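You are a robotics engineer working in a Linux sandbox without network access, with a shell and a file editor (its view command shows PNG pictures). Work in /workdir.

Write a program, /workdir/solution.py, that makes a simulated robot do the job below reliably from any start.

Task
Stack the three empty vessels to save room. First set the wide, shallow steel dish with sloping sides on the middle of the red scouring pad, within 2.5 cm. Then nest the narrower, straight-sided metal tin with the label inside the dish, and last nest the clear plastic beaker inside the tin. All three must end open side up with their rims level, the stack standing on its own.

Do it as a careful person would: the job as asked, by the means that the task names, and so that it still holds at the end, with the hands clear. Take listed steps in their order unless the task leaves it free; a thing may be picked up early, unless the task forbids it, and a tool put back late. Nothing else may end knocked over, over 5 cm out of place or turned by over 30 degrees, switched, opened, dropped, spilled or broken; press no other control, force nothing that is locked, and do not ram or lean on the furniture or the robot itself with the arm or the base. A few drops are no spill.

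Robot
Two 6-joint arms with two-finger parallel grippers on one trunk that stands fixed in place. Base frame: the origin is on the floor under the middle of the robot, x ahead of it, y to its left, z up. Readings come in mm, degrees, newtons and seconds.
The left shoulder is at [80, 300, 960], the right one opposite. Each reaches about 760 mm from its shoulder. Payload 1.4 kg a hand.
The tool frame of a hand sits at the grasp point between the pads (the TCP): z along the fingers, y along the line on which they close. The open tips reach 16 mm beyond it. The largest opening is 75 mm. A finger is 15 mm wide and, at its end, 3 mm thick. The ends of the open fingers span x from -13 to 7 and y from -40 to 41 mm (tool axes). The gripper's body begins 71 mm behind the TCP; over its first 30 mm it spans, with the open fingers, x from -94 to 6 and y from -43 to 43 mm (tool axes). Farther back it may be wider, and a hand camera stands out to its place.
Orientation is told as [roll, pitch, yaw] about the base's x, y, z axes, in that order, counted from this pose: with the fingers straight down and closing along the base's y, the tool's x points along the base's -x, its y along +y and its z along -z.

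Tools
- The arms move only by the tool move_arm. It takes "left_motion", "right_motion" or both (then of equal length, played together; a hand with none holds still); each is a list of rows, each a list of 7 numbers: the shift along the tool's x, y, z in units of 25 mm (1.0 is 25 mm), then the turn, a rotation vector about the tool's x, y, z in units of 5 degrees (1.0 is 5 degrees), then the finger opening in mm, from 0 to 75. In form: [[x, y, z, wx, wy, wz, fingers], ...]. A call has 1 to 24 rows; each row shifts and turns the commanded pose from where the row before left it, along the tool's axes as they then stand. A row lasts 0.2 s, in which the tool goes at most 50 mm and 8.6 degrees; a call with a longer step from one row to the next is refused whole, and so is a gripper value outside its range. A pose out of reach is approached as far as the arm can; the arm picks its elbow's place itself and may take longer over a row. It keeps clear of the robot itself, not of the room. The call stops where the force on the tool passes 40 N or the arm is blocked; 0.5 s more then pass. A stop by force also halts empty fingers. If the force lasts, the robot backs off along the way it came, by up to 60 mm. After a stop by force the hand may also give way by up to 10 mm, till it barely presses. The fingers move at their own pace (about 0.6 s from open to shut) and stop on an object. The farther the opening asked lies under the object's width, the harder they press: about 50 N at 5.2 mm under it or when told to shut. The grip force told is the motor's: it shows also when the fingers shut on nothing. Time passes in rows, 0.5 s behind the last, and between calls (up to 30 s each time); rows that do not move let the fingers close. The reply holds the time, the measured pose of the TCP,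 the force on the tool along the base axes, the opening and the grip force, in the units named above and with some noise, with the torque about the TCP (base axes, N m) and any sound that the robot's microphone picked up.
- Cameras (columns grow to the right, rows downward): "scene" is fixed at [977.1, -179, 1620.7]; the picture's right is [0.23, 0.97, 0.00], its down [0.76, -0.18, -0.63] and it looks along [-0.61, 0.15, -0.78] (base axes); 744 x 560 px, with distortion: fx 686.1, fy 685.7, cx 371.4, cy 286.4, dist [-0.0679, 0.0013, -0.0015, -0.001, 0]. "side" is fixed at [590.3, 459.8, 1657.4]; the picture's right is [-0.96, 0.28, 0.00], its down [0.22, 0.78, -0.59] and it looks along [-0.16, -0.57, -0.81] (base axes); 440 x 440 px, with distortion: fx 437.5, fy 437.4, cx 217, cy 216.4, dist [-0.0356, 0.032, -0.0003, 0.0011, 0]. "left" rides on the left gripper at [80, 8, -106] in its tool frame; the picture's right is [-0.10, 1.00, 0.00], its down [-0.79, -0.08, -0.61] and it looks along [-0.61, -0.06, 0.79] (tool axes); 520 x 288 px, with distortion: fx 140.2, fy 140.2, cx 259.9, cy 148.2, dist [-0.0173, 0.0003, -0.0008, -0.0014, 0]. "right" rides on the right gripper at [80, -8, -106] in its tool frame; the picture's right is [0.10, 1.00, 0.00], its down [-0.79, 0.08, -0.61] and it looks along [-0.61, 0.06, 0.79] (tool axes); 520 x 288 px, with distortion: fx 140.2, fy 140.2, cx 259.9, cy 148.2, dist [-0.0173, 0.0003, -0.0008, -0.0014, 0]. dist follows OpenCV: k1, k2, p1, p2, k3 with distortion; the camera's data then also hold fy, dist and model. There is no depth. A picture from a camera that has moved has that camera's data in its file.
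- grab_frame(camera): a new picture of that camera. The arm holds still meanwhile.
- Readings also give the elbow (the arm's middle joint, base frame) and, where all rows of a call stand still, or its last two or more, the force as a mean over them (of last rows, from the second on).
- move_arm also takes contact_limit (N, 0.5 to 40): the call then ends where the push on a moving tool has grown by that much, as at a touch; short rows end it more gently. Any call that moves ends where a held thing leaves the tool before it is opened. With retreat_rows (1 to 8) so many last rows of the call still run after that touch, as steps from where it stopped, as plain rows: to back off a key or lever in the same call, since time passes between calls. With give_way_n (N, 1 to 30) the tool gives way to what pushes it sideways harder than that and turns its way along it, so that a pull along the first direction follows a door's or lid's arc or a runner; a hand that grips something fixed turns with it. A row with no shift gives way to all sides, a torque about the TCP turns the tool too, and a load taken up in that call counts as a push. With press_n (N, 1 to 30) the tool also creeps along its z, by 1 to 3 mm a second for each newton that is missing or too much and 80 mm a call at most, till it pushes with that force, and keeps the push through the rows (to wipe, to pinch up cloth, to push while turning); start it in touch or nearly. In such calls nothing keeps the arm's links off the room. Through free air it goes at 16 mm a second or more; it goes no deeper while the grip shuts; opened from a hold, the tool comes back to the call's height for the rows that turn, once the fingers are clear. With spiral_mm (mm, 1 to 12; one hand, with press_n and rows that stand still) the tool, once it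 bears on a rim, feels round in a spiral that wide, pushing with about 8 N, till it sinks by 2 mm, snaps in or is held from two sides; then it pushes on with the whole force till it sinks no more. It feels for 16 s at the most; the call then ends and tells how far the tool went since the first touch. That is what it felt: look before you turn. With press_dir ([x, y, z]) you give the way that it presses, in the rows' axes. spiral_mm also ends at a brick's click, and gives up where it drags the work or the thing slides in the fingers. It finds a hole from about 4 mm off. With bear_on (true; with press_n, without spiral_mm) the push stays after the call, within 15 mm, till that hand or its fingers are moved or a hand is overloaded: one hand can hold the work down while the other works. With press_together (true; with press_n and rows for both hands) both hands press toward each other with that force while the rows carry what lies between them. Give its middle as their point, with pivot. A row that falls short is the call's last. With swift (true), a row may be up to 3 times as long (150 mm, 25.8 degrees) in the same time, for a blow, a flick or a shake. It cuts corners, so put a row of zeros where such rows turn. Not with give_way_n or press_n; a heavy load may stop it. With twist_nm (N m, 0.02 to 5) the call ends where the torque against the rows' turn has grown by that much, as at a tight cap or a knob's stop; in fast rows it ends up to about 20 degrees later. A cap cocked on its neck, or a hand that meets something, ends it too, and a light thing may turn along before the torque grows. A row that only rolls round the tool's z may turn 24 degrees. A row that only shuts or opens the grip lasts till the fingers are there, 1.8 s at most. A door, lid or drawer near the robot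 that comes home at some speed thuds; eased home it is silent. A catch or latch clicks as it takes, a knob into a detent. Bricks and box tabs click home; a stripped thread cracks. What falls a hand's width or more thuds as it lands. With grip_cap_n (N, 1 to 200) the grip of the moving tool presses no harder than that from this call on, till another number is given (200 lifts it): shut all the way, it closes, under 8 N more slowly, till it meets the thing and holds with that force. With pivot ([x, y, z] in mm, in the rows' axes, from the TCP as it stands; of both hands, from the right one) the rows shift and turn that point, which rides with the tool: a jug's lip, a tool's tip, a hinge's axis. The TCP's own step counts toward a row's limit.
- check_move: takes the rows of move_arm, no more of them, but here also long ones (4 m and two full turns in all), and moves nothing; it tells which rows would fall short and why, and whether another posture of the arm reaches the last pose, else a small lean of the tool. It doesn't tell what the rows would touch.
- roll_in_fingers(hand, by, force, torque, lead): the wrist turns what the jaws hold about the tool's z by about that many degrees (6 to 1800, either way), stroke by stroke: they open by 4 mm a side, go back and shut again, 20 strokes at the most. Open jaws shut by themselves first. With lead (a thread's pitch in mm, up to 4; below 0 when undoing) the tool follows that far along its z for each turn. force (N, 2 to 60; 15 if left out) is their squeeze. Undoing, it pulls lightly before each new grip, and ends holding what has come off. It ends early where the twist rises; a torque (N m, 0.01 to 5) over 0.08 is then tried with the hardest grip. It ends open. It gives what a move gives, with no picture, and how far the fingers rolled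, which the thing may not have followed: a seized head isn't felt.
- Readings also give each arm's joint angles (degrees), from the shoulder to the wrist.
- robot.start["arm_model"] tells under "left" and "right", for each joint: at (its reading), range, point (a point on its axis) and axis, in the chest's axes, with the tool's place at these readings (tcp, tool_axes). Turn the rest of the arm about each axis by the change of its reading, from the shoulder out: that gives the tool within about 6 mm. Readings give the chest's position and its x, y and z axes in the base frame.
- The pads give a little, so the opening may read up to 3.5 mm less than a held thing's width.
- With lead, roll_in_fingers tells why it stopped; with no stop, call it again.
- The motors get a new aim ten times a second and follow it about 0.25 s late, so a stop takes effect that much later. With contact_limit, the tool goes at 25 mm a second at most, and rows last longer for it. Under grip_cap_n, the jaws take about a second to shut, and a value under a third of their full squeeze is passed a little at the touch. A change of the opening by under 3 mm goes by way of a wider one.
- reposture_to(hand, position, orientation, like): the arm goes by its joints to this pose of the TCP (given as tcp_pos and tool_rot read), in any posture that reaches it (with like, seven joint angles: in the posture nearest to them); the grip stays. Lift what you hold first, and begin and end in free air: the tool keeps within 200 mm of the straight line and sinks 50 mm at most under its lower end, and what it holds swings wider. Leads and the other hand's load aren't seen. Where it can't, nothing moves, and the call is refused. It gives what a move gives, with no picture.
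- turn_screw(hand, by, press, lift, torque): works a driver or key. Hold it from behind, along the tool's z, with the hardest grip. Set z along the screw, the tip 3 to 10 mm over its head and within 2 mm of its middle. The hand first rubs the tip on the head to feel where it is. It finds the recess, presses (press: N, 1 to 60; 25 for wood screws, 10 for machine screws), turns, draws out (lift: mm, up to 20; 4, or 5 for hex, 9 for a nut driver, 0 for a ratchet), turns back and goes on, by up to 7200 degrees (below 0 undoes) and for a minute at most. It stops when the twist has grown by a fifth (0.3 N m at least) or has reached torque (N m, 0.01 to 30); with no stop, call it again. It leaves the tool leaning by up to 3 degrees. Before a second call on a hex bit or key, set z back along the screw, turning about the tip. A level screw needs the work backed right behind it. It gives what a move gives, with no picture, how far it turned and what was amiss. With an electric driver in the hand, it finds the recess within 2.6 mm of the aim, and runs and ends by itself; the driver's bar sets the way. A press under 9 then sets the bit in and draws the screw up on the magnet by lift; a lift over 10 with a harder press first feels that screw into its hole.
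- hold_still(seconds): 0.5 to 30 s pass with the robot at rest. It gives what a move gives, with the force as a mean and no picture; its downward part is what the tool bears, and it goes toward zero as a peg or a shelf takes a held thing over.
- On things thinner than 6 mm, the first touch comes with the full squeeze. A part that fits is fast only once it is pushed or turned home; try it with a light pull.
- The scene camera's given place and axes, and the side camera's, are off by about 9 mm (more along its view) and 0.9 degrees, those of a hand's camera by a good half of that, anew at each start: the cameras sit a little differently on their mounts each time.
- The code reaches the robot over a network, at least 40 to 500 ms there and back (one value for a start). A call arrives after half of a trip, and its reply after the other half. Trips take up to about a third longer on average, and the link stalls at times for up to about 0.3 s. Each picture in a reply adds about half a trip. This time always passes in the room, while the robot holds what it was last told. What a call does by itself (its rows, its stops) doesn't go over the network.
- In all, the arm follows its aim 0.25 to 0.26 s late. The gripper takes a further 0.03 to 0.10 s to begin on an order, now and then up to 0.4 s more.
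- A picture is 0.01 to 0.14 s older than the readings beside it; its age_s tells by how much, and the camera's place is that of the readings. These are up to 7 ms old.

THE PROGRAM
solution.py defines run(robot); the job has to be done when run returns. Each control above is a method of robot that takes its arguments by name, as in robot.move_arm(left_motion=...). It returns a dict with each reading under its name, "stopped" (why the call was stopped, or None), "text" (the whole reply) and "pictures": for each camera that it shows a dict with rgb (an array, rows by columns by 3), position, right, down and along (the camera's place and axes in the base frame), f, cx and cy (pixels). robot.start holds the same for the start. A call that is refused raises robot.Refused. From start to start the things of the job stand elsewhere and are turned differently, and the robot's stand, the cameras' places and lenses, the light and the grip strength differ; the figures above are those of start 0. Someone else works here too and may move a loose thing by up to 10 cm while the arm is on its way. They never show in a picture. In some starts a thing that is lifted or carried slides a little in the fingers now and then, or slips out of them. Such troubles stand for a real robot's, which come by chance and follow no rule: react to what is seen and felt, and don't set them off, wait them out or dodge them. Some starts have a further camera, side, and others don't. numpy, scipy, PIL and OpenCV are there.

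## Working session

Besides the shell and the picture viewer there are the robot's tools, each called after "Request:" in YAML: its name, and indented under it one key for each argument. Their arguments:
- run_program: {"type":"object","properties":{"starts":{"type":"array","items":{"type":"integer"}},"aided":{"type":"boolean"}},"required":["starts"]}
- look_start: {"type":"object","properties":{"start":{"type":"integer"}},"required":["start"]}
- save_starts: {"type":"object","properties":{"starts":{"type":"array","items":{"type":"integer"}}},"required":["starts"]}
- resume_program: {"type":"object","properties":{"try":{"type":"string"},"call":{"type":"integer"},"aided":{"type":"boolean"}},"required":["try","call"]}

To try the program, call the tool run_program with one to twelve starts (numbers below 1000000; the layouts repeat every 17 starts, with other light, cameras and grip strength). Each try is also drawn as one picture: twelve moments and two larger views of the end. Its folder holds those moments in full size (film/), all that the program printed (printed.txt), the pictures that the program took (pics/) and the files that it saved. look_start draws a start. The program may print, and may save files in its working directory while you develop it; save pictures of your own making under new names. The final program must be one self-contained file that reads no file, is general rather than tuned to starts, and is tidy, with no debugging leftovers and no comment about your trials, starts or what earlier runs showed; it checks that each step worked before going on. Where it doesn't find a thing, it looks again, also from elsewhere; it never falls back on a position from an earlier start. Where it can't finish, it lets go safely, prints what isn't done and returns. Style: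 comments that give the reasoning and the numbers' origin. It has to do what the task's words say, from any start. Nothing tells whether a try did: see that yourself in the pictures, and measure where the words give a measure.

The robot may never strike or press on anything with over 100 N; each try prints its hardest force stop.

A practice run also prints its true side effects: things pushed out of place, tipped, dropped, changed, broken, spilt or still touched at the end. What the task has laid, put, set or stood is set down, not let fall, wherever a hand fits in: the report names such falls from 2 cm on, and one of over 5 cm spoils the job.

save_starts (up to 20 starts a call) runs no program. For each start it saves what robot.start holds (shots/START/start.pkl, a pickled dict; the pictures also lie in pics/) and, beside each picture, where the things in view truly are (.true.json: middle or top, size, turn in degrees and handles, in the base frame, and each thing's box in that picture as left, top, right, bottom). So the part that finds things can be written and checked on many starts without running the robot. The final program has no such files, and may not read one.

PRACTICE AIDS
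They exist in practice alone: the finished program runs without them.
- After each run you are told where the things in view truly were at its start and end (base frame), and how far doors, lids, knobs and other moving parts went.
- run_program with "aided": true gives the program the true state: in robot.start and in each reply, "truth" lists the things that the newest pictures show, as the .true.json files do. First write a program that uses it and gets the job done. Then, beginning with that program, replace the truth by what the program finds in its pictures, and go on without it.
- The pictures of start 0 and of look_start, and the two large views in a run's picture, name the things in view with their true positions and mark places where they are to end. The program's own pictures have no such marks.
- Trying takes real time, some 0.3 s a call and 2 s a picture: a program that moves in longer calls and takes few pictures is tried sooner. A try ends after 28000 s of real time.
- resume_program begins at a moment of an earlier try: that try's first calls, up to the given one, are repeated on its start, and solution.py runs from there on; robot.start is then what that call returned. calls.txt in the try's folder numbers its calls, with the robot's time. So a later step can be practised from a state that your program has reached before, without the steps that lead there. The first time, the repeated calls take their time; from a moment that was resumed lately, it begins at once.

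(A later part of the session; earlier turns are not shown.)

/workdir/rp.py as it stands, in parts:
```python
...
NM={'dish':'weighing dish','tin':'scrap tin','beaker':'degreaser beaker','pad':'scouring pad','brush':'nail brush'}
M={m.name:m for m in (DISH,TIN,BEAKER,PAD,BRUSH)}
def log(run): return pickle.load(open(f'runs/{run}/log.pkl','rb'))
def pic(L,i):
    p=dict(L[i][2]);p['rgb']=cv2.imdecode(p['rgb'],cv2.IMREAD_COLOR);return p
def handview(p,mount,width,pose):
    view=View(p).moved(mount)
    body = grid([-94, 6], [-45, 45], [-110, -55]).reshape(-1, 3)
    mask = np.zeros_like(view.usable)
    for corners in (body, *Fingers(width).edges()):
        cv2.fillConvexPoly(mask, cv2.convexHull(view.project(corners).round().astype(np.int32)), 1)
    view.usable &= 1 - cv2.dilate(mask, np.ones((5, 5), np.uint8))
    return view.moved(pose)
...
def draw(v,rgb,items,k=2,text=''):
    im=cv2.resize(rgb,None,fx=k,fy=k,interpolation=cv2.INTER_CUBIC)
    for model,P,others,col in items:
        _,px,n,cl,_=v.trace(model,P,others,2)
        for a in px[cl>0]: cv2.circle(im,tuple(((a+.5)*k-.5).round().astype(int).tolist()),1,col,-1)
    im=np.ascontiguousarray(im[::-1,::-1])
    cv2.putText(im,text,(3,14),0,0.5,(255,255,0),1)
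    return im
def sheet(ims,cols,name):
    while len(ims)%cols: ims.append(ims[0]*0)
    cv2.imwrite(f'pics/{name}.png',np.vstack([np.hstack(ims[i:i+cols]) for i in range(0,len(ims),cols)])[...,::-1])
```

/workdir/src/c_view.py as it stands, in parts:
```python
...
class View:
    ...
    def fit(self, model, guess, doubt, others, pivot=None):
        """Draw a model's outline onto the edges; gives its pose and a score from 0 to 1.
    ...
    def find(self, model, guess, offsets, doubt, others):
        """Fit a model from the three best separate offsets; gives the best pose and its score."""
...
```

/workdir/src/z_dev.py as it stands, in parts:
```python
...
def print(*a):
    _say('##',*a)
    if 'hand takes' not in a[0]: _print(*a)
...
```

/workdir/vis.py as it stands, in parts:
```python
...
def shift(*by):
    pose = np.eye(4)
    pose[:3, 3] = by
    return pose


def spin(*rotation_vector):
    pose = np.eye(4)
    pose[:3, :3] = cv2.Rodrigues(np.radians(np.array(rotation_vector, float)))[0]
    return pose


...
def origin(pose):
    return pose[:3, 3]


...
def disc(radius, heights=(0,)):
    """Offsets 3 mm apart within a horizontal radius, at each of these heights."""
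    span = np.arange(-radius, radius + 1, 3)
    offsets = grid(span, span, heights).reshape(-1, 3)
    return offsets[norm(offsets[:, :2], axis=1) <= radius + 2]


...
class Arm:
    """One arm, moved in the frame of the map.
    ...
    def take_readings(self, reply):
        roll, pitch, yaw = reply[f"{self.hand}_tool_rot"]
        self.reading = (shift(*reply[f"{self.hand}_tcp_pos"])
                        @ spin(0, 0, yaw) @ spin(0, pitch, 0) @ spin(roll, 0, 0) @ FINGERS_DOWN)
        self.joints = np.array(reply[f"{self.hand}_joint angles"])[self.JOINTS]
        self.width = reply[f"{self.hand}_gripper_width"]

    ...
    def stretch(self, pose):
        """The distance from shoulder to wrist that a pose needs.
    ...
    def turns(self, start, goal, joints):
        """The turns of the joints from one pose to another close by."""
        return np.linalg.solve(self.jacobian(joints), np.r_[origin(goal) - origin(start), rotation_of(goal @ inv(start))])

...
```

```bash
cd /workdir && cat > t_s.py <<'E'
# show sight events: args: out name, then run:model:load:index ...
from rp import *
import sys
ims=[]
for a in sys.argv[1:]:
    run,model,ld,idx=a.split(':');L=log(run)
    E=[e for e in L if e[0]=='sight' and e[3]==model and (e[10] or '')==ld]
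    for i in idx.split(','):
        _,pi,hand,name,first,vp,ap,mount,width,things,load,held,T=E[int(i)]
        p=pic(L,pi);v=handview(p,mount,width,vp);others={M[k]:x for k,x in things.items() if k not in(name,load)};items=[]
        if load: others[M[load]]=ap@held;items.append((M[load],ap@held,{},(0,160,255)))
        P,sc=v.find(M[name],things[name],disc(36,[-24,-16,-8,0,8,16,24]),(10,10,10,3.5,3.5,3.5),others)
        items+=[(M[name],P,others,(0,255,0))]
        im=draw(v,p['rgb'],items,2,'')[130:,270:770].copy();cv2.putText(im,'%s %s %.2f'%(run[4:],i,sc),(3,14),0,.5,(255,255,0),1);ims.append(im)
sheet(ims,4,'b1')
E
python t_s.py 009_start1:tin:beaker:0,1 009_start5:tin:beaker:0,1 009_start6:tin:beaker:0,1 009_start10:tin:beaker:0 009_start12:tin:beaker:0; grep -h "plan beaker" runs/009_start{1,5,6,10,12}/dev.txt | cut -c8- | uniq | tr '\n' ';'
```

```text
plan beaker right 0 70 None;plan beaker left 0 65 None;plan beaker left 0 55 None;plan beaker right 0 50 None;plan beaker left 0 45 None;plan beaker left 0 50 None;plan beaker left 0 45 None;plan beaker left 0 65 None;
```

View /workdir/pics/b1.png

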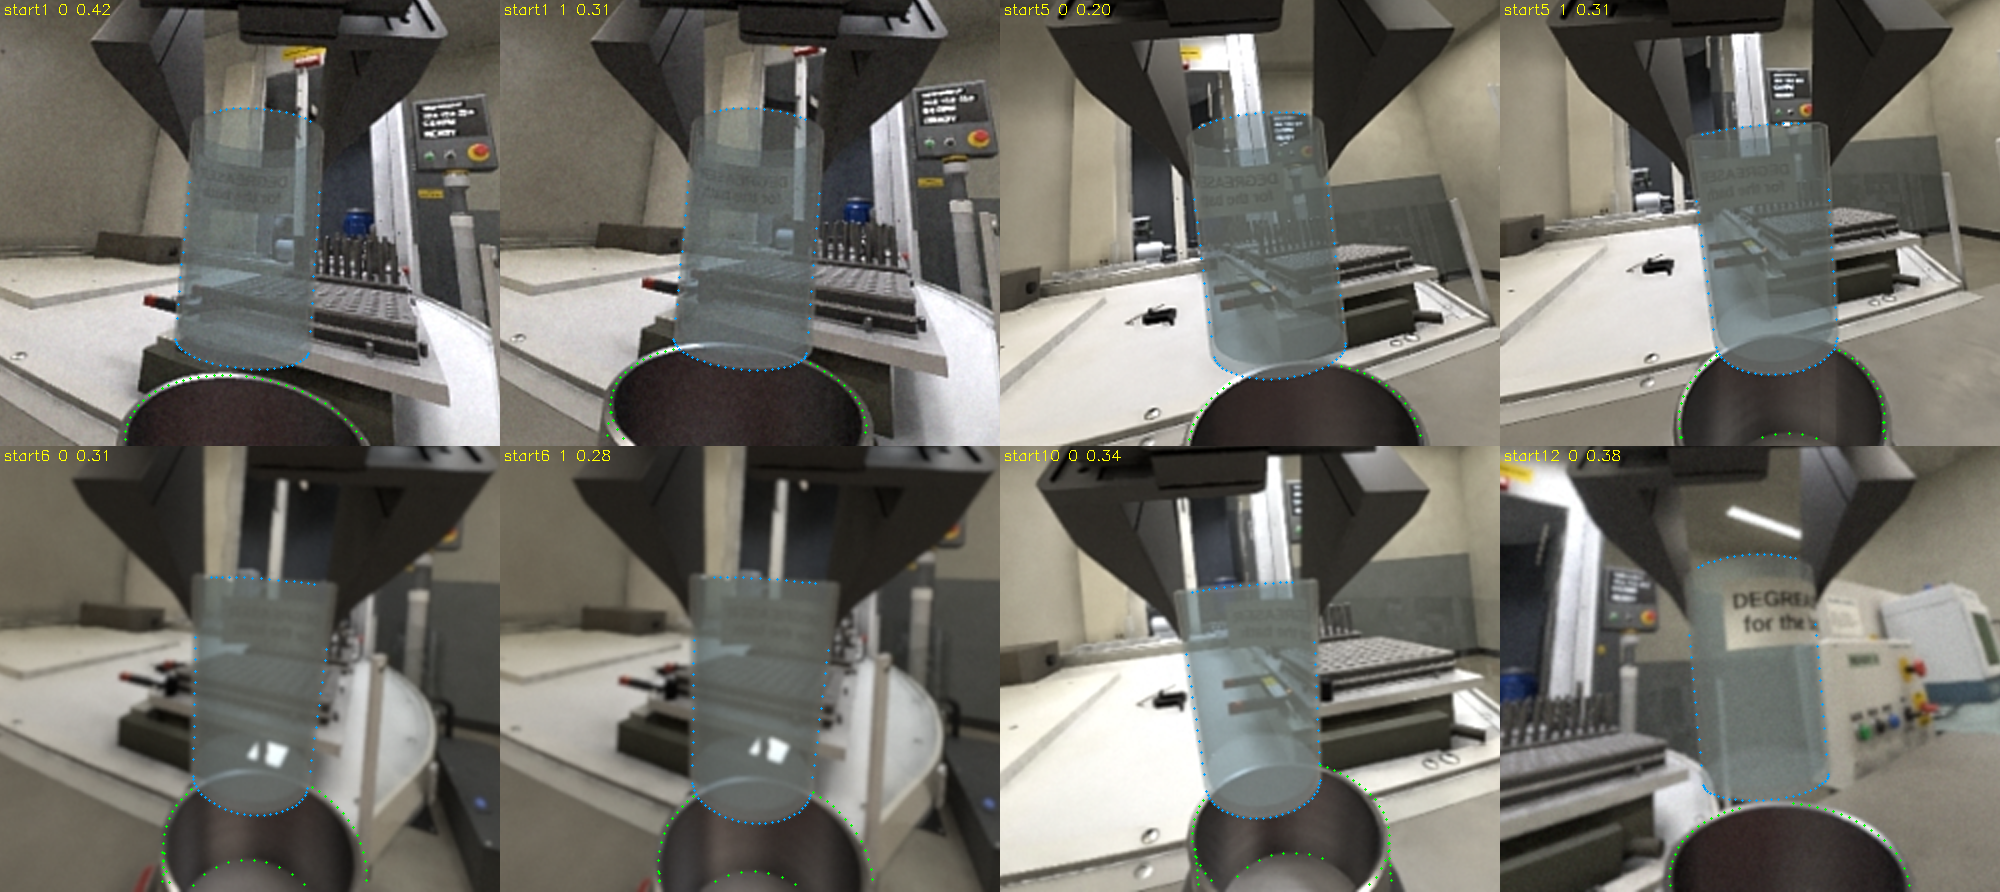

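```bash
cd /workdir && c(){ sed -E 's/ +/ /g; s/\. / /g; s/\.\]/]/g' | cut -c1-190; }; awk '/plan tin/{f=1} f' runs/009_start13/dev.txt | grep -v -E "down|went|true|settle" | head -42 | c; echo; grep -B7 "not get round" runs/009_start10/dev.txt | c; echo; grep -B4 -A1 "not show" runs/009_start15/dev.txt | c
```

```text
 64.5 plan tin right -1 50 None
 64.5 ## The right hand takes the tin to the dish.
 71.4 sight tin 0.82 n3 corr [5.4 9.3 0.3] [-0.3 -0.3 0.4] off [ 15 -7 -10] [-0.4 2.4 1.6] tin[630, -419, 800, 855] t0
 74.4 sight tin 0.69 n3 corr [ 1 1 -0.6] [ 0.2 -0.1 -0.3] off [ 16 -6 -11] [-0.2 2.4 1.3] tin[630, -419, 800, 855] t0
 79.4 fingers 0 -> 4.4 moved [1.3 0.2 0.8] dish[618, 2, 809, 850] t0 tin[636, -423, 800, 857] t1 beaker[589, 131, 800, 885] t0
 81.2 load 0.64 w 4.4 d [-1.8 -1.9 2.7] [ 1.7 -1.9 0.2] tin[631, -422, 818, 875] t1
 87.6 load 0.58 w 3.6 d [-0.2 0.1 0.6] [ 1.4 -4.5 -1.2] tin[611, -8, 871, 932] t3
 87.6 sight dish 0.64 n3 corr [-4.6 -8.5 -3.8] [-0.1 0.2 0.2] off [ 12 -14 -15] [-0.4 2.6 1.5] | load rel [-7.8 -8.2 77.9] tilt [-4.3 -0.1] | tin[611, -8, 871, 932] t3 dish[618, 2, 809, 850]
 89.8 load 0.56 w 3.6 d [0.4 0.3 1.2] [-0.2 0.8 0.6] tin[615, 0, 863, 921] t1
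 89.8 sight dish 0.55 n3 corr [-1.8 -0.8 1.7] [ 0.3 -0 -0.3] off [ 10 -15 -13] [-0 2.5 1.2] | load rel [-1.9 -0.3 68.5] tilt [0.7 0.3] | tin[615, 0, 863, 921] t1 dish[618, 2, 809, 850] t0
 101.4 fingers 23.6 -> 23.8 moved [-0.1 0.3 0.2] dish[618, 2, 809, 850] t0 tin[618, 2, 825, 881] t1 beaker[589, 131, 800, 885] t0
 108.0 survey pad[627, -10, 809] t0.0 dish[626, -7, 850] t0.0 tin[626, -10, 880] t6.5 beaker[595, 121, 885] t0.0 brush[580, 256, 834] t0.0
 108.0 plan tin right 1 55 None
 108.0 ## The right hand takes the tin to the dish.
 118.1 sight tin 0.58 n3 corr [ 1.8 -8.7 -4.4] [-2.4 -4.1 3.5] off [ 12 -24 -17] [-2.3 -1.6 4.7] tin[618, 2, 825, 881] t1
 121.2 sight tin 0.65 n3 corr [-0.4 1.4 5.6] [-0.1 -0.5 0.2] off [ 11 -22 -12] [-2.4 -2 5 ] tin[618, 2, 825, 881] t1
 126.6 fingers 0 -> 4.4 moved [ 0.3 -0.3 -1.7] dish[623, 10, 808, 849] t0 tin[623, 11, 821, 883] t4 beaker[589, 131, 800, 885] t0
 129.0 load 0.45 w 4.2 d [-3.4 -0.1 0.8] [-1.9 -5.6 0.5] tin[620, 10, 859, 921] t3
 132.8 load 0.53 w 4.2 d [1.9 1.5 5.2] [ 0.3 3.9 -2.6] tin[613, 8, 862, 944] t13
 132.8 sight dish 0.46 n6 corr [-4.8 -1.1 -3.5] [ 1.9 3.7 -2.4] off [ 7 -24 -15] [-0.7 1.7 2.5] | load rel [-5.7 2.7 80.2] tilt [1.3 9.4] | tin[613, 8, 862, 944] t13 dish[621, 9, 809, 850] t
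 141.0 load 0.46 w 4.2 d [ 0.2 -0.2 1.8] [-0.7 2.7 0 ] tin[617, 10, 855, 920] t5
 141.0 sight dish 0.56 n3 corr [-0.1 1.3 0.3] [ 0.4 1 -0.5] off [ 6 -22 -15] [-0.4 2.7 2.1] | load rel [-1.4 2.1 65 ] tilt [2.9 3.2] | tin[617, 10, 855, 920] t5 dish[621, 9, 809, 850] t0
 143.0 load 0.45 w 4.2 d [-0.2 -0.3 -0.2] [ 0 -0.6 0.1] tin[618, 11, 860, 918] t2
 143.0 sight dish 0.60 n3 corr [-0.6 0.2 -0.2] [ 0.1 -0.2 -0.1] off [ 6 -22 -15] [-0.3 2.5 1.9] | load rel [-2.2 0.9 67.6] tilt [-0.3 -0.3] | tin[618, 11, 860, 918] t2 dish[621, 9, 809, 850]
 148.8 load 0.45 w 4.2 d [ 0 0 -0.6] [ 0.1 -0.4 0.2] tin[621, 10, 864, 923] t2
 148.8 sight dish 0.61 n3 corr [-0.4 -1.8 1.7] [-0 -0.6 0.1] off [ 5 -24 -13] [-0.3 1.8 2 ] | load rel [-0.4 -1 73.3] tilt [-0.5 -0.8] | tin[621, 10, 864, 923] t2 dish[621, 9, 809, 850] t0
 161.0 fingers 24.2 -> 24.1 moved [0.2 0.8 1.1] dish[623, 10, 809, 850] t0 tin[623, 11, 824, 882] t2 beaker[589, 131, 800, 885] t0
 168.1 survey pad[630, -8, 809] t0.0 dish[631, 1, 850] t0.0 tin[633, 0, 880] t7.2 beaker[595, 121, 885] t0.0 brush[580, 256, 834] t0.0
 168.1 plan tin right -1 60 None
 168.1 ## The right hand takes the tin to the dish.
 177.5 sight tin 0.57 n3 corr [-3.4 -9.8 -8.1] [-2.4 -2.9 4 ] off [ 2 -34 -22] [-2.6 -1 6 ] tin[623, 11, 824, 882] t2
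 180.8 sight tin 0.60 n3 corr [ -4.6 -14.2 -3.1] [-2 -2.2 3.4] off [ -3 -48 -25] [-4.4 -3.3 9.4] tin[623, 11, 824, 882] t2
 186.1 fingers 0 -> 2.1 moved [2.1 2 3 ] dish[651, 54, 805, 851] t2 tin[653, 53, 815, 885] t8 beaker[589, 131, 800, 885] t0
 188.5 load 0.31 w 1.7 d [12.5 -0.2 5 ] [-0.8 5.5 0.4] tin[646, 46, 847, 915] t9
 191.9 load 0.36 w 1.7 d [-2.6 0.8 7.4] [ 2.1 -20.7 2.5] tin[653, 40, 862, 944] t13
 191.9 sight dish 0.36 n6 corr [-18 -12.7 12.4] [ 2.9 1.1 -6.2] off [-21 -60 -12] [-1.5 -2.2 3.3] | load rel [-8.1 -9 90.6] tilt [-19.2 -2.5] | tin[653, 40, 862, 944] t13 dish[645, 46, 809, 
 191.9 ## Trouble: the right hand does not get the tin to its place.
 198.0 fingers 0 -> 1.7 moved [ 0.4 -0.4 -1.4] dish[645, 46, 809, 850] t0 tin[653, 40, 861, 944] t14 beaker[589, 131, 800, 885] t0
 207.6 fingers 21.7 -> 21.9 moved [-0.1 0.2 0.3] dish[645, 46, 809, 850] t0 tin[660, -116, 800, 855] t0 beaker[589, 131, 800, 885] t0
 213.8 survey pad[633, -8, 809] t0.0 dish[654, 37, 850] t0.0 tin[672, -127, 855] t0.0 beaker[595, 121, 885] t0.0 brush[580, 256, 834] t0.0
 213.8 plan dish left -1 55 None
 213.8 ## The left hand takes the dish to the pad.

 140.3 sight beaker 0.70 n6 moved corr [-0 -0.5 -2.8] [-0.7 0.1 0.7] off [7 1 4] [-1.6 0.4 1.2] beaker[656, 464, 800, 885] t0
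 143.8 went left [ 1.3 0.7 -0.1] 0.4
 143.8 sight beaker 0.76 n3 corr [-6.1 -3.5 -0.6] [ 0.3 -3.3 -0.3] off [ 1 -3 3] [-1.2 -2.9 1 ] beaker[656, 464, 800, 885] t0
 147.1 settle n1 [-5.6 -3 2.1] 0.2 st504
 147.1 sight beaker 0.68 n3 corr [3.1 2.1 0.8] [-0.2 0.3 0.2] off [ 4 -1 4] [-1.4 -2.5 1.2] beaker[656, 464, 800, 885] t0
 149.1 settle n1 [-1.8 -0 -0.8] 0.4 st502
 155.6 settle n3 [1.9 1.4 6 ] 0.4 st496
 155.6 ## Trouble: the fingers do not get round the beaker.

 40.9 sight dish 0.55 n3 corr [ 2.2 2.2 -0.3] [-0.1 0.3 0.1] off [-17 3 11] [ 0.3 -3.3 0.9] dish[648, -130, 800, 841] t0
 43.9 settle n2 [ 1.3 -0.3 1.3] 0.3 st484
 45.8 settle n0 [-0.8 1.1 2 ] 0.1 st479
 47.2 fingers 0 -> 5.1 moved [-0.5 -0.7 -3.6] dish[653, -129, 800, 846] t3 tin[503, -195, 800, 855] t0 beaker[485, 239, 800, 885] t0
 49.0 ## Trouble: the dish does not show in the fingers.
 51.0 fingers 0 -> 5.1 moved [1 0.3 0.9] dish[652, -129, 822, 870] t3 tin[503, -195, 800, 855] t0 beaker[485, 239, 800, 885] t0
```

```bash
cd /workdir && c(){ sed -E 's/ +/ /g; s/\. / /g; s/\.\]/]/g' | cut -c1-190; }; awk '/plan beaker/{f=1} f' runs/009_start13/dev.txt | head -26 | c; cat > t_l.py <<'E'
# show load events: run:load:index
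from rp import *
import sys
ims=[]
for a in sys.argv[1:]:
    run,ld,idx=a.split(':');L=log(run)
    E=[e for e in L if e[0]=='load' and e[3]==ld]
    for i in idx.split(','):
        _,pi,hand,name,held,ap,mount,width,T=E[int(i)]
        p=pic(L,pi);v=handview(p,mount,width,mount)
        P,sc=max([v.fit(M[name],shift(0,0,d)@spin(0,t,0)@held,(4,2,4,3,8,3),{},np.zeros(3)) for d in (0,5) for t in (0,-7,7)],key=lambda x:x[1])
        im=draw(v,p['rgb'],[(M[name],held,{},(255,0,0)),(M[name],P,{},(0,255,0))],2,'')[130:,270:770].copy();cv2.putText(im,'%s %s %.2f'%(run[4:],i,sc),(3,14),0,.5,(255,255,0),1);ims.append(im)
sheet(ims,4,'b1')
E
python t_l.py 009_start15:dish:0,1 009_start13:beaker:0,1
python - <<'E'
from rp import *
L=log('009_start10')
for e in L:
    if e[0]=='move' and 148<e[2]['time_s']<157:
        r=e[2];print(r['time_s'],r['left_tcp_pos'],r['left_tool_rot'],r['left_contact_force'],r['left_joint angles'],e[3][NM['beaker']]['centre'],e[3][NM['beaker']]['tilt'])
E
```

```text
 303.4 plan beaker left 0 60 None
 303.4 ## The left hand takes the beaker to the tin.
 312.7 went left [ 2.5 2.4 -3.2] 0.3
 312.7 sight beaker 0.70 n3 corr [-9.9 -6.1 0.5] [-0.1 -2.2 0.2] off [ 1 -2 -22] [0.8 2.5 0.8] beaker[662, 173, 800, 885] t0
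 315.9 settle n1 [ 1.2 -1.9 0.8] 0.7 st432
 315.9 sight beaker 0.54 n6 corr [ 3.6 -6.5 1.4] [-0.1 0.4 0.2] off [ 5 -9 -21] [0.7 2.9 1 ] beaker[662, 173, 800, 885] t0
 321.3 settle n3 [-0.5 0.4 -1 ] 0.1 st421
 323.3 settle n0 [-1.3 -0.5 -0.7] 0.1 st413
 325.1 fingers 0 -> 59.7 moved [-0.2 -0.2 -0.2] dish[633, 3, 809, 850] t0 tin[633, 3, 823, 882] t2 beaker[662, 174, 800, 885] t0
 326.9 load 0.60 w 59.7 d [ 2.3 -0.2 2.3] [-0.2 1.8 0.5] beaker[662, 174, 823, 908] t1
 330.6 went left [0.3 0.8 1.8] 0.3
 330.6 load 0.62 w 59.7 d [-0.1 -0.3 -2.8] [-0.2 0.2 0.4] beaker[638, 10, 909, 997] t2
 330.6 sight tin 0.38 n6 moved corr [-0.4 -3.6 19.3] [-0.7 0.6 1.3] off [ 4 -12 -1] [0 3.5 2.3] | load rel [-110.1 -35.4 136.6] tilt [-0.1 -2.2] | beaker[638, 10, 909, 997] t2 tin[633, 3, 82
 330.6 ## Trouble: the left hand does not get the beaker to its place.
 335.6 fingers 0 -> 59.7 moved [ 0.1 -0.3 0 ] dish[633, 3, 809, 850] t0 tin[633, 3, 823, 882] t2 beaker[638, 9, 909, 997] t2
 339.0 went left [-1.6 -1.3 -2 ] 0.7
 340.8 down [ 1.1 -0.3 19.8] want 15.0 got 7.2 beaker[668, 169, 799, 890] t5
 342.0 down [ 2.3 -0.4 20.1] want 3.0 got -0.3 beaker[669, 169, 799, 891] t5
 343.8 down [ 1.8 1.5 34.8] want -20.0 got -14.7 beaker[668, 171, 811, 903] t4
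 343.8 ## Trouble: the beaker met something 20 mm above its place.
 345.0 fingers 0 -> 59.7 moved [0.1 0 0.5] dish[633, 3, 809, 850] t0 tin[634, 4, 822, 883] t3 beaker[668, 171, 812, 903] t4
 346.4 went left [-0.1 0.9 0.9] 0.1
 348.2 down [ 0.9 -0.7 19.8] want 15.0 got 10.1 beaker[668, 172, 799, 890] t4
 350.0 down [ 4.1 1.2 19.9] want 13.8 got -0.1 beaker[672, 171, 799, 891] t5
 351.8 down [ 1.1 2 26 ] want -20.0 got -6.1 beaker[667, 173, 803, 893] t3
 351.8 ## Trouble: the beaker met something 20 mm above its place.
149.1 [664.9, 467.9, 901.3] [-2.4, -42.1, 16.8] [-0.2, -0.2, 1.8] [-16.1, 59.6, 0.0, 40.7, 37.6, 88.1, 0.6] [656.0, 464.0, 843.0] 0
151.1 [665.1, 467.2, 869.2] [-2.4, -42.5, 16.9] [3.3, 1.4, 1.8] [-15.9, 59.0, 0.0, 49.2, 29.2, 88.3, 0.7] [656.0, 464.0, 843.0] 0
152.6 [669.4, 469.2, 880.9] [-2.4, -43.2, 17.0] [-7.3, -1.4, -0.3] [-16.0, 59.6, 0.0, 45.9, 31.2, 88.2, 0.7] [656.0, 464.0, 843.0] 0
154.0 [665.2, 467.5, 867.9] [-2.4, -42.3, 17.0] [-2.9, 0.1, 0.8] [-16.0, 59.4, 0.0, 48.7, 29.6, 88.3, 0.7] [656.0, 464.0, 843.0] 0
155.6 [668.6, 469.3, 878.1] [-2.4, -42.8, 17.0] [-6.5, -1.5, 0.6] [-16.1, 59.9, 0.0, 45.6, 31.6, 88.2, 0.7] [656.0, 464.0, 843.0] 0
156.8 [668.6, 469.3, 878.1] [-2.4, -42.8, 17.0] [-6.0, -1.7, -1.2] [-16.1, 59.9, 0.0, 45.6, 31.6, 88.2, 0.7] [656.0, 464.0, 843.0] 0
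```

View /workdir/pics/b1.png

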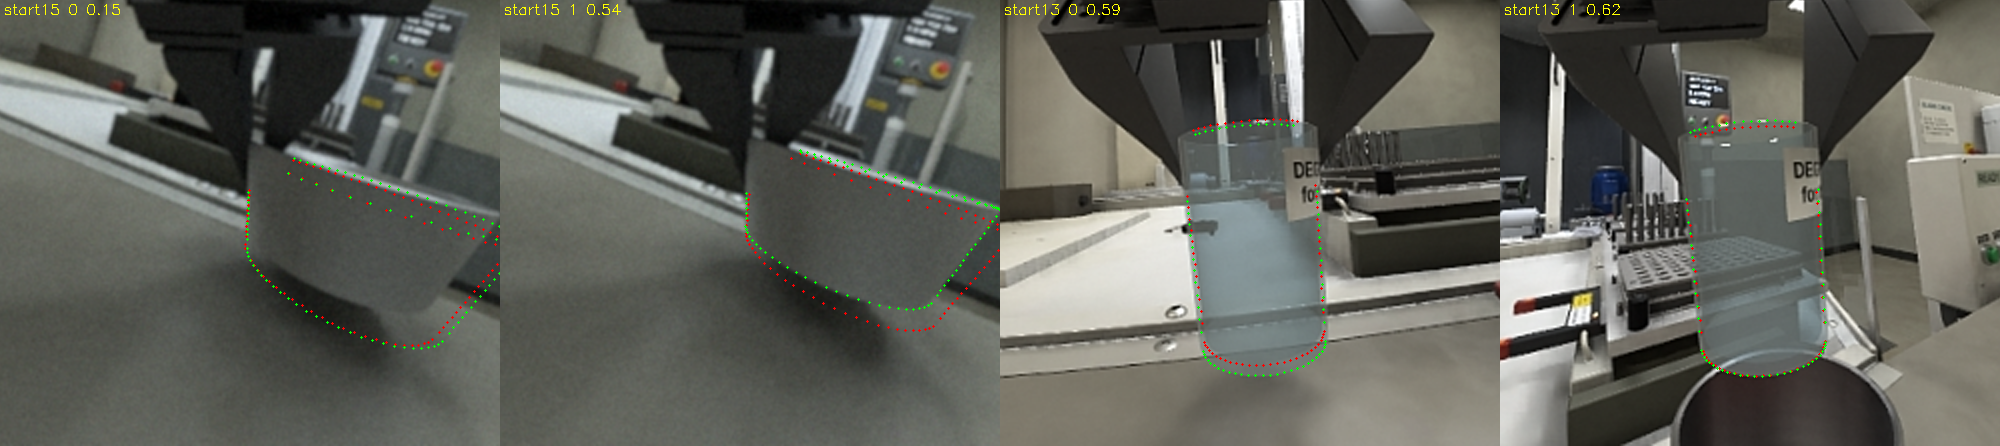

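```bash
cd /workdir && cat > t_j.py <<'E'
from rp import *
import sys
def arms(L):
    class R: pass
    r=R();r.start=dict(L[0][1]);r.start['pictures']=L[0][2]
    return {h:Arm(r,h) for h in ('left','right')}
def moves(run):
    L=log(run);A=arms(L);out=[]
    for e in L:
        if e[0]!='move': continue
        h=list(e[1])[0].split('_')[0];a=A[h];j0=a.joints.copy();p0=a.reading
        for row in e[1][h+'_motion']: a.command=a.command@shift(*np.array(row[:3])*25)@spin(*np.array(row[3:6])*5)
        a.take_readings(e[2])
        if e[2]['stopped']: a.command=a.reading
        lag=a.turns(a.reading,a.command,a.joints)
        out.append((e[2]['time_s'],h,len(e[1][h+'_motion']),j0,a.joints.copy(),lag,origin(a.reading),e[1][h+'_motion'][-1][6],a.width,a.stretch(a.reading),origin(a.command)))
    return out
if __name__=='__main__':
    np.set_printoptions(precision=2,suppress=True,linewidth=200)
    for m in moves(sys.argv[1]):
        if float(sys.argv[2])<m[0]<float(sys.argv[3]): print(m[0],m[2],'turned',m[4]-m[3],'lag',m[5],m[6],m[10].round(1))
E
python t_j.py 009_start10 140 157
```

```text
140.3 11 turned [ 2.2 13.5 -9.7 -5.1  1.2  1.2] lag [ 0.17  0.58 -0.08 -0.78  0.23  0.43] [643.4 367.9 908. ] [646.1 366.8 904.6]
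143.8 9 turned [-7.5 -4.4 -3.5  7.2  6.9  8.6] lag [ 0.02 -1.44  0.58 -0.4   0.69  0.67] [617.2 454.2 956.7] [616.3 455.3 967.7]
147.1 10 turned [  0.2  20.3 -28.   10.8   0.7   0.1] lag [ 0.19 -0.35  1.85 -0.97  0.56  0.09] [664.2 467.1 913.1] [662.3 466.  906.6]
149.1 5 turned [-0.1  0.4  1.8 -2.  -0.1  0.1] lag [ 0.05  0.13  1.84 -1.57  0.27  0.35] [664.9 467.9 901.3] [664.3 467.7 891.2]
151.1 7 turned [ 0.2 -0.6  8.5 -8.4  0.2  0.1] lag [ 0.16  0.28  0.04 -0.17  0.21  0.39] [665.1 467.2 869.2] [665.5 465.8 866.3]
152.6 4 turned [-0.1  0.6 -3.3  2.  -0.1  0. ] lag [ 0.01 -0.1   1.48 -0.9  -0.03  0.  ] [669.4 469.2 880.9] [667.4 468.4 874.1]
154.0 4 turned [ 0.  -0.2  2.8 -1.6  0.1  0. ] lag [ 0.02  0.07  0.37 -0.25 -0.05 -0.11] [665.2 467.5 867.9] [664.6 467.1 865.2]
155.6 4 turned [-0.1  0.5 -3.1  2.  -0.1  0. ] lag [ 0.02 -0.39  1.78 -1.1   0.   -0.04] [668.6 469.3 878.1] [666.6 468.5 872.9]
156.8 3 turned [0. 0. 0. 0. 0. 0.] lag [ 0.02 -0.39  1.78 -1.1   0.   -0.04] [668.6 469.3 878.1] [666.6 468.5 872.9]
```

```bash
cd /workdir && cat > t_j2.py <<'E'
from t_j import *
import glob,re,os
np.set_printoptions(precision=2,suppress=True,linewidth=200)
R=[]
for d in sorted(glob.glob('runs/00[89]_*')):
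    for l in open(d+'/dev.txt'):
        m=re.search(r'settle n(\d+) \[(.*?)\] (\S+) st(\d+)',l)
        if m: R.append([int(m[1]),norm(np.array(m[2].split(),float)),float(m[3]),int(m[4])])
R=np.array(R)
for lo,hi in((0,400),(400,450),(450,470),(470,485),(485,520)):
    r=R[(R[:,3]>=lo)&(R[:,3]<hi)];print(lo,hi,len(r),'n',np.bincount(r[:,0].astype(int)),'err',np.percentile(r[:,1],[50,90,100]))
# lag by direction and size of turn, free short moves
D=[]
for d in sorted(glob.glob('runs/00[89]_*')):
    ms=moves(os.path.basename(d))
    for h in('left','right'):
        X=[m for m in ms if m[1]==h and m[2]>=4]
        for j in (1,2,3):
            t=np.array([m[4][j]-m[3][j] for m in X]);lag=np.array([m[5][j] for m in X]);st=np.array([m[9] for m in X]);n=np.array([m[2] for m in X])
            ok=(st>380)&(abs(t)>.3)
            if ok.sum()>8:
                mid=(np.median(lag[ok&(t>0)])+np.median(lag[ok&(t<0)]))/2
                D+=[(j,abs(a)/(c-1),(b-mid)*np.sign(a),s,c) for a,b,s,c in zip(t[ok],lag[ok],st[ok],n[ok])]
D=np.array(D)
for j in(1,2,3):
    print('joint',j)
    for nm,sel in(('short',D[:,4]<=5),('long',D[:,4]>5)):
        print(' ',nm,'  '.join('%.1f-%.1f: %+.2f±%.2f(%d)'%(lo,hi,np.median(x),np.std(x),len(x)) for lo,hi in((0,.2),(.2,.4),(.4,.8),(.8,1.5),(1.5,3),(3,9)) for x in [D[(D[:,0]==j)&sel&(D[:,1]>=lo)&(D[:,1]<hi),2]] if len(x)>2))
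E
python t_j2.py
```

```text
0 400 137 n [35 78 16  8] err [1.3  2.68 3.91]
400 450 80 n [17 43 12  8] err [1.42 2.09 2.89]
450 470 69 n [16 23 13 17] err [1.41 2.89 6.51]
470 485 51 n [11 27  7  6] err [1.51 2.72 3.84]
485 520 32 n [ 2 21  3  6] err [ 1.68  6.27 11.02]
joint 1
  short 0.0-0.2: +0.84±0.36(54)  0.2-0.4: +0.89±0.22(52)  0.4-0.8: +0.90±0.27(29)  0.8-1.5: +0.92±0.19(15)
  long 0.0-0.2: +0.82±0.69(59)  0.2-0.4: +0.94±0.35(140)  0.4-0.8: +0.89±0.33(100)  0.8-1.5: +0.92±0.41(51)  1.5-3.0: +0.90±0.37(122)  3.0-9.0: +0.94±0.59(42)
joint 2
  short 0.0-0.2: +0.18±0.39(49)  0.2-0.4: +0.34±0.38(88)  0.4-0.8: +0.34±0.55(49)  0.8-1.5: +0.59±0.68(32)  1.5-3.0: +0.61±0.40(21)
  long 0.0-0.2: +0.33±0.55(12)  0.2-0.4: +0.44±0.34(59)  0.4-0.8: +0.39±0.40(186)  0.8-1.5: +0.30±0.50(91)  1.5-3.0: +0.44±0.47(138)  3.0-9.0: +0.66±1.33(41)
joint 3
  short 0.0-0.2: +0.26±0.46(69)  0.2-0.4: +0.21±0.53(74)  0.4-0.8: +0.38±0.58(76)  0.8-1.5: +0.64±0.47(27)  1.5-3.0: +0.55±0.34(16)
  long 0.0-0.2: +0.11±0.54(24)  0.2-0.4: +0.44±0.49(27)  0.4-0.8: +0.66±0.50(120)  0.8-1.5: +0.36±0.47(238)  1.5-3.0: +0.40±1.72(88)  3.0-9.0: +0.45±0.36(30)
```

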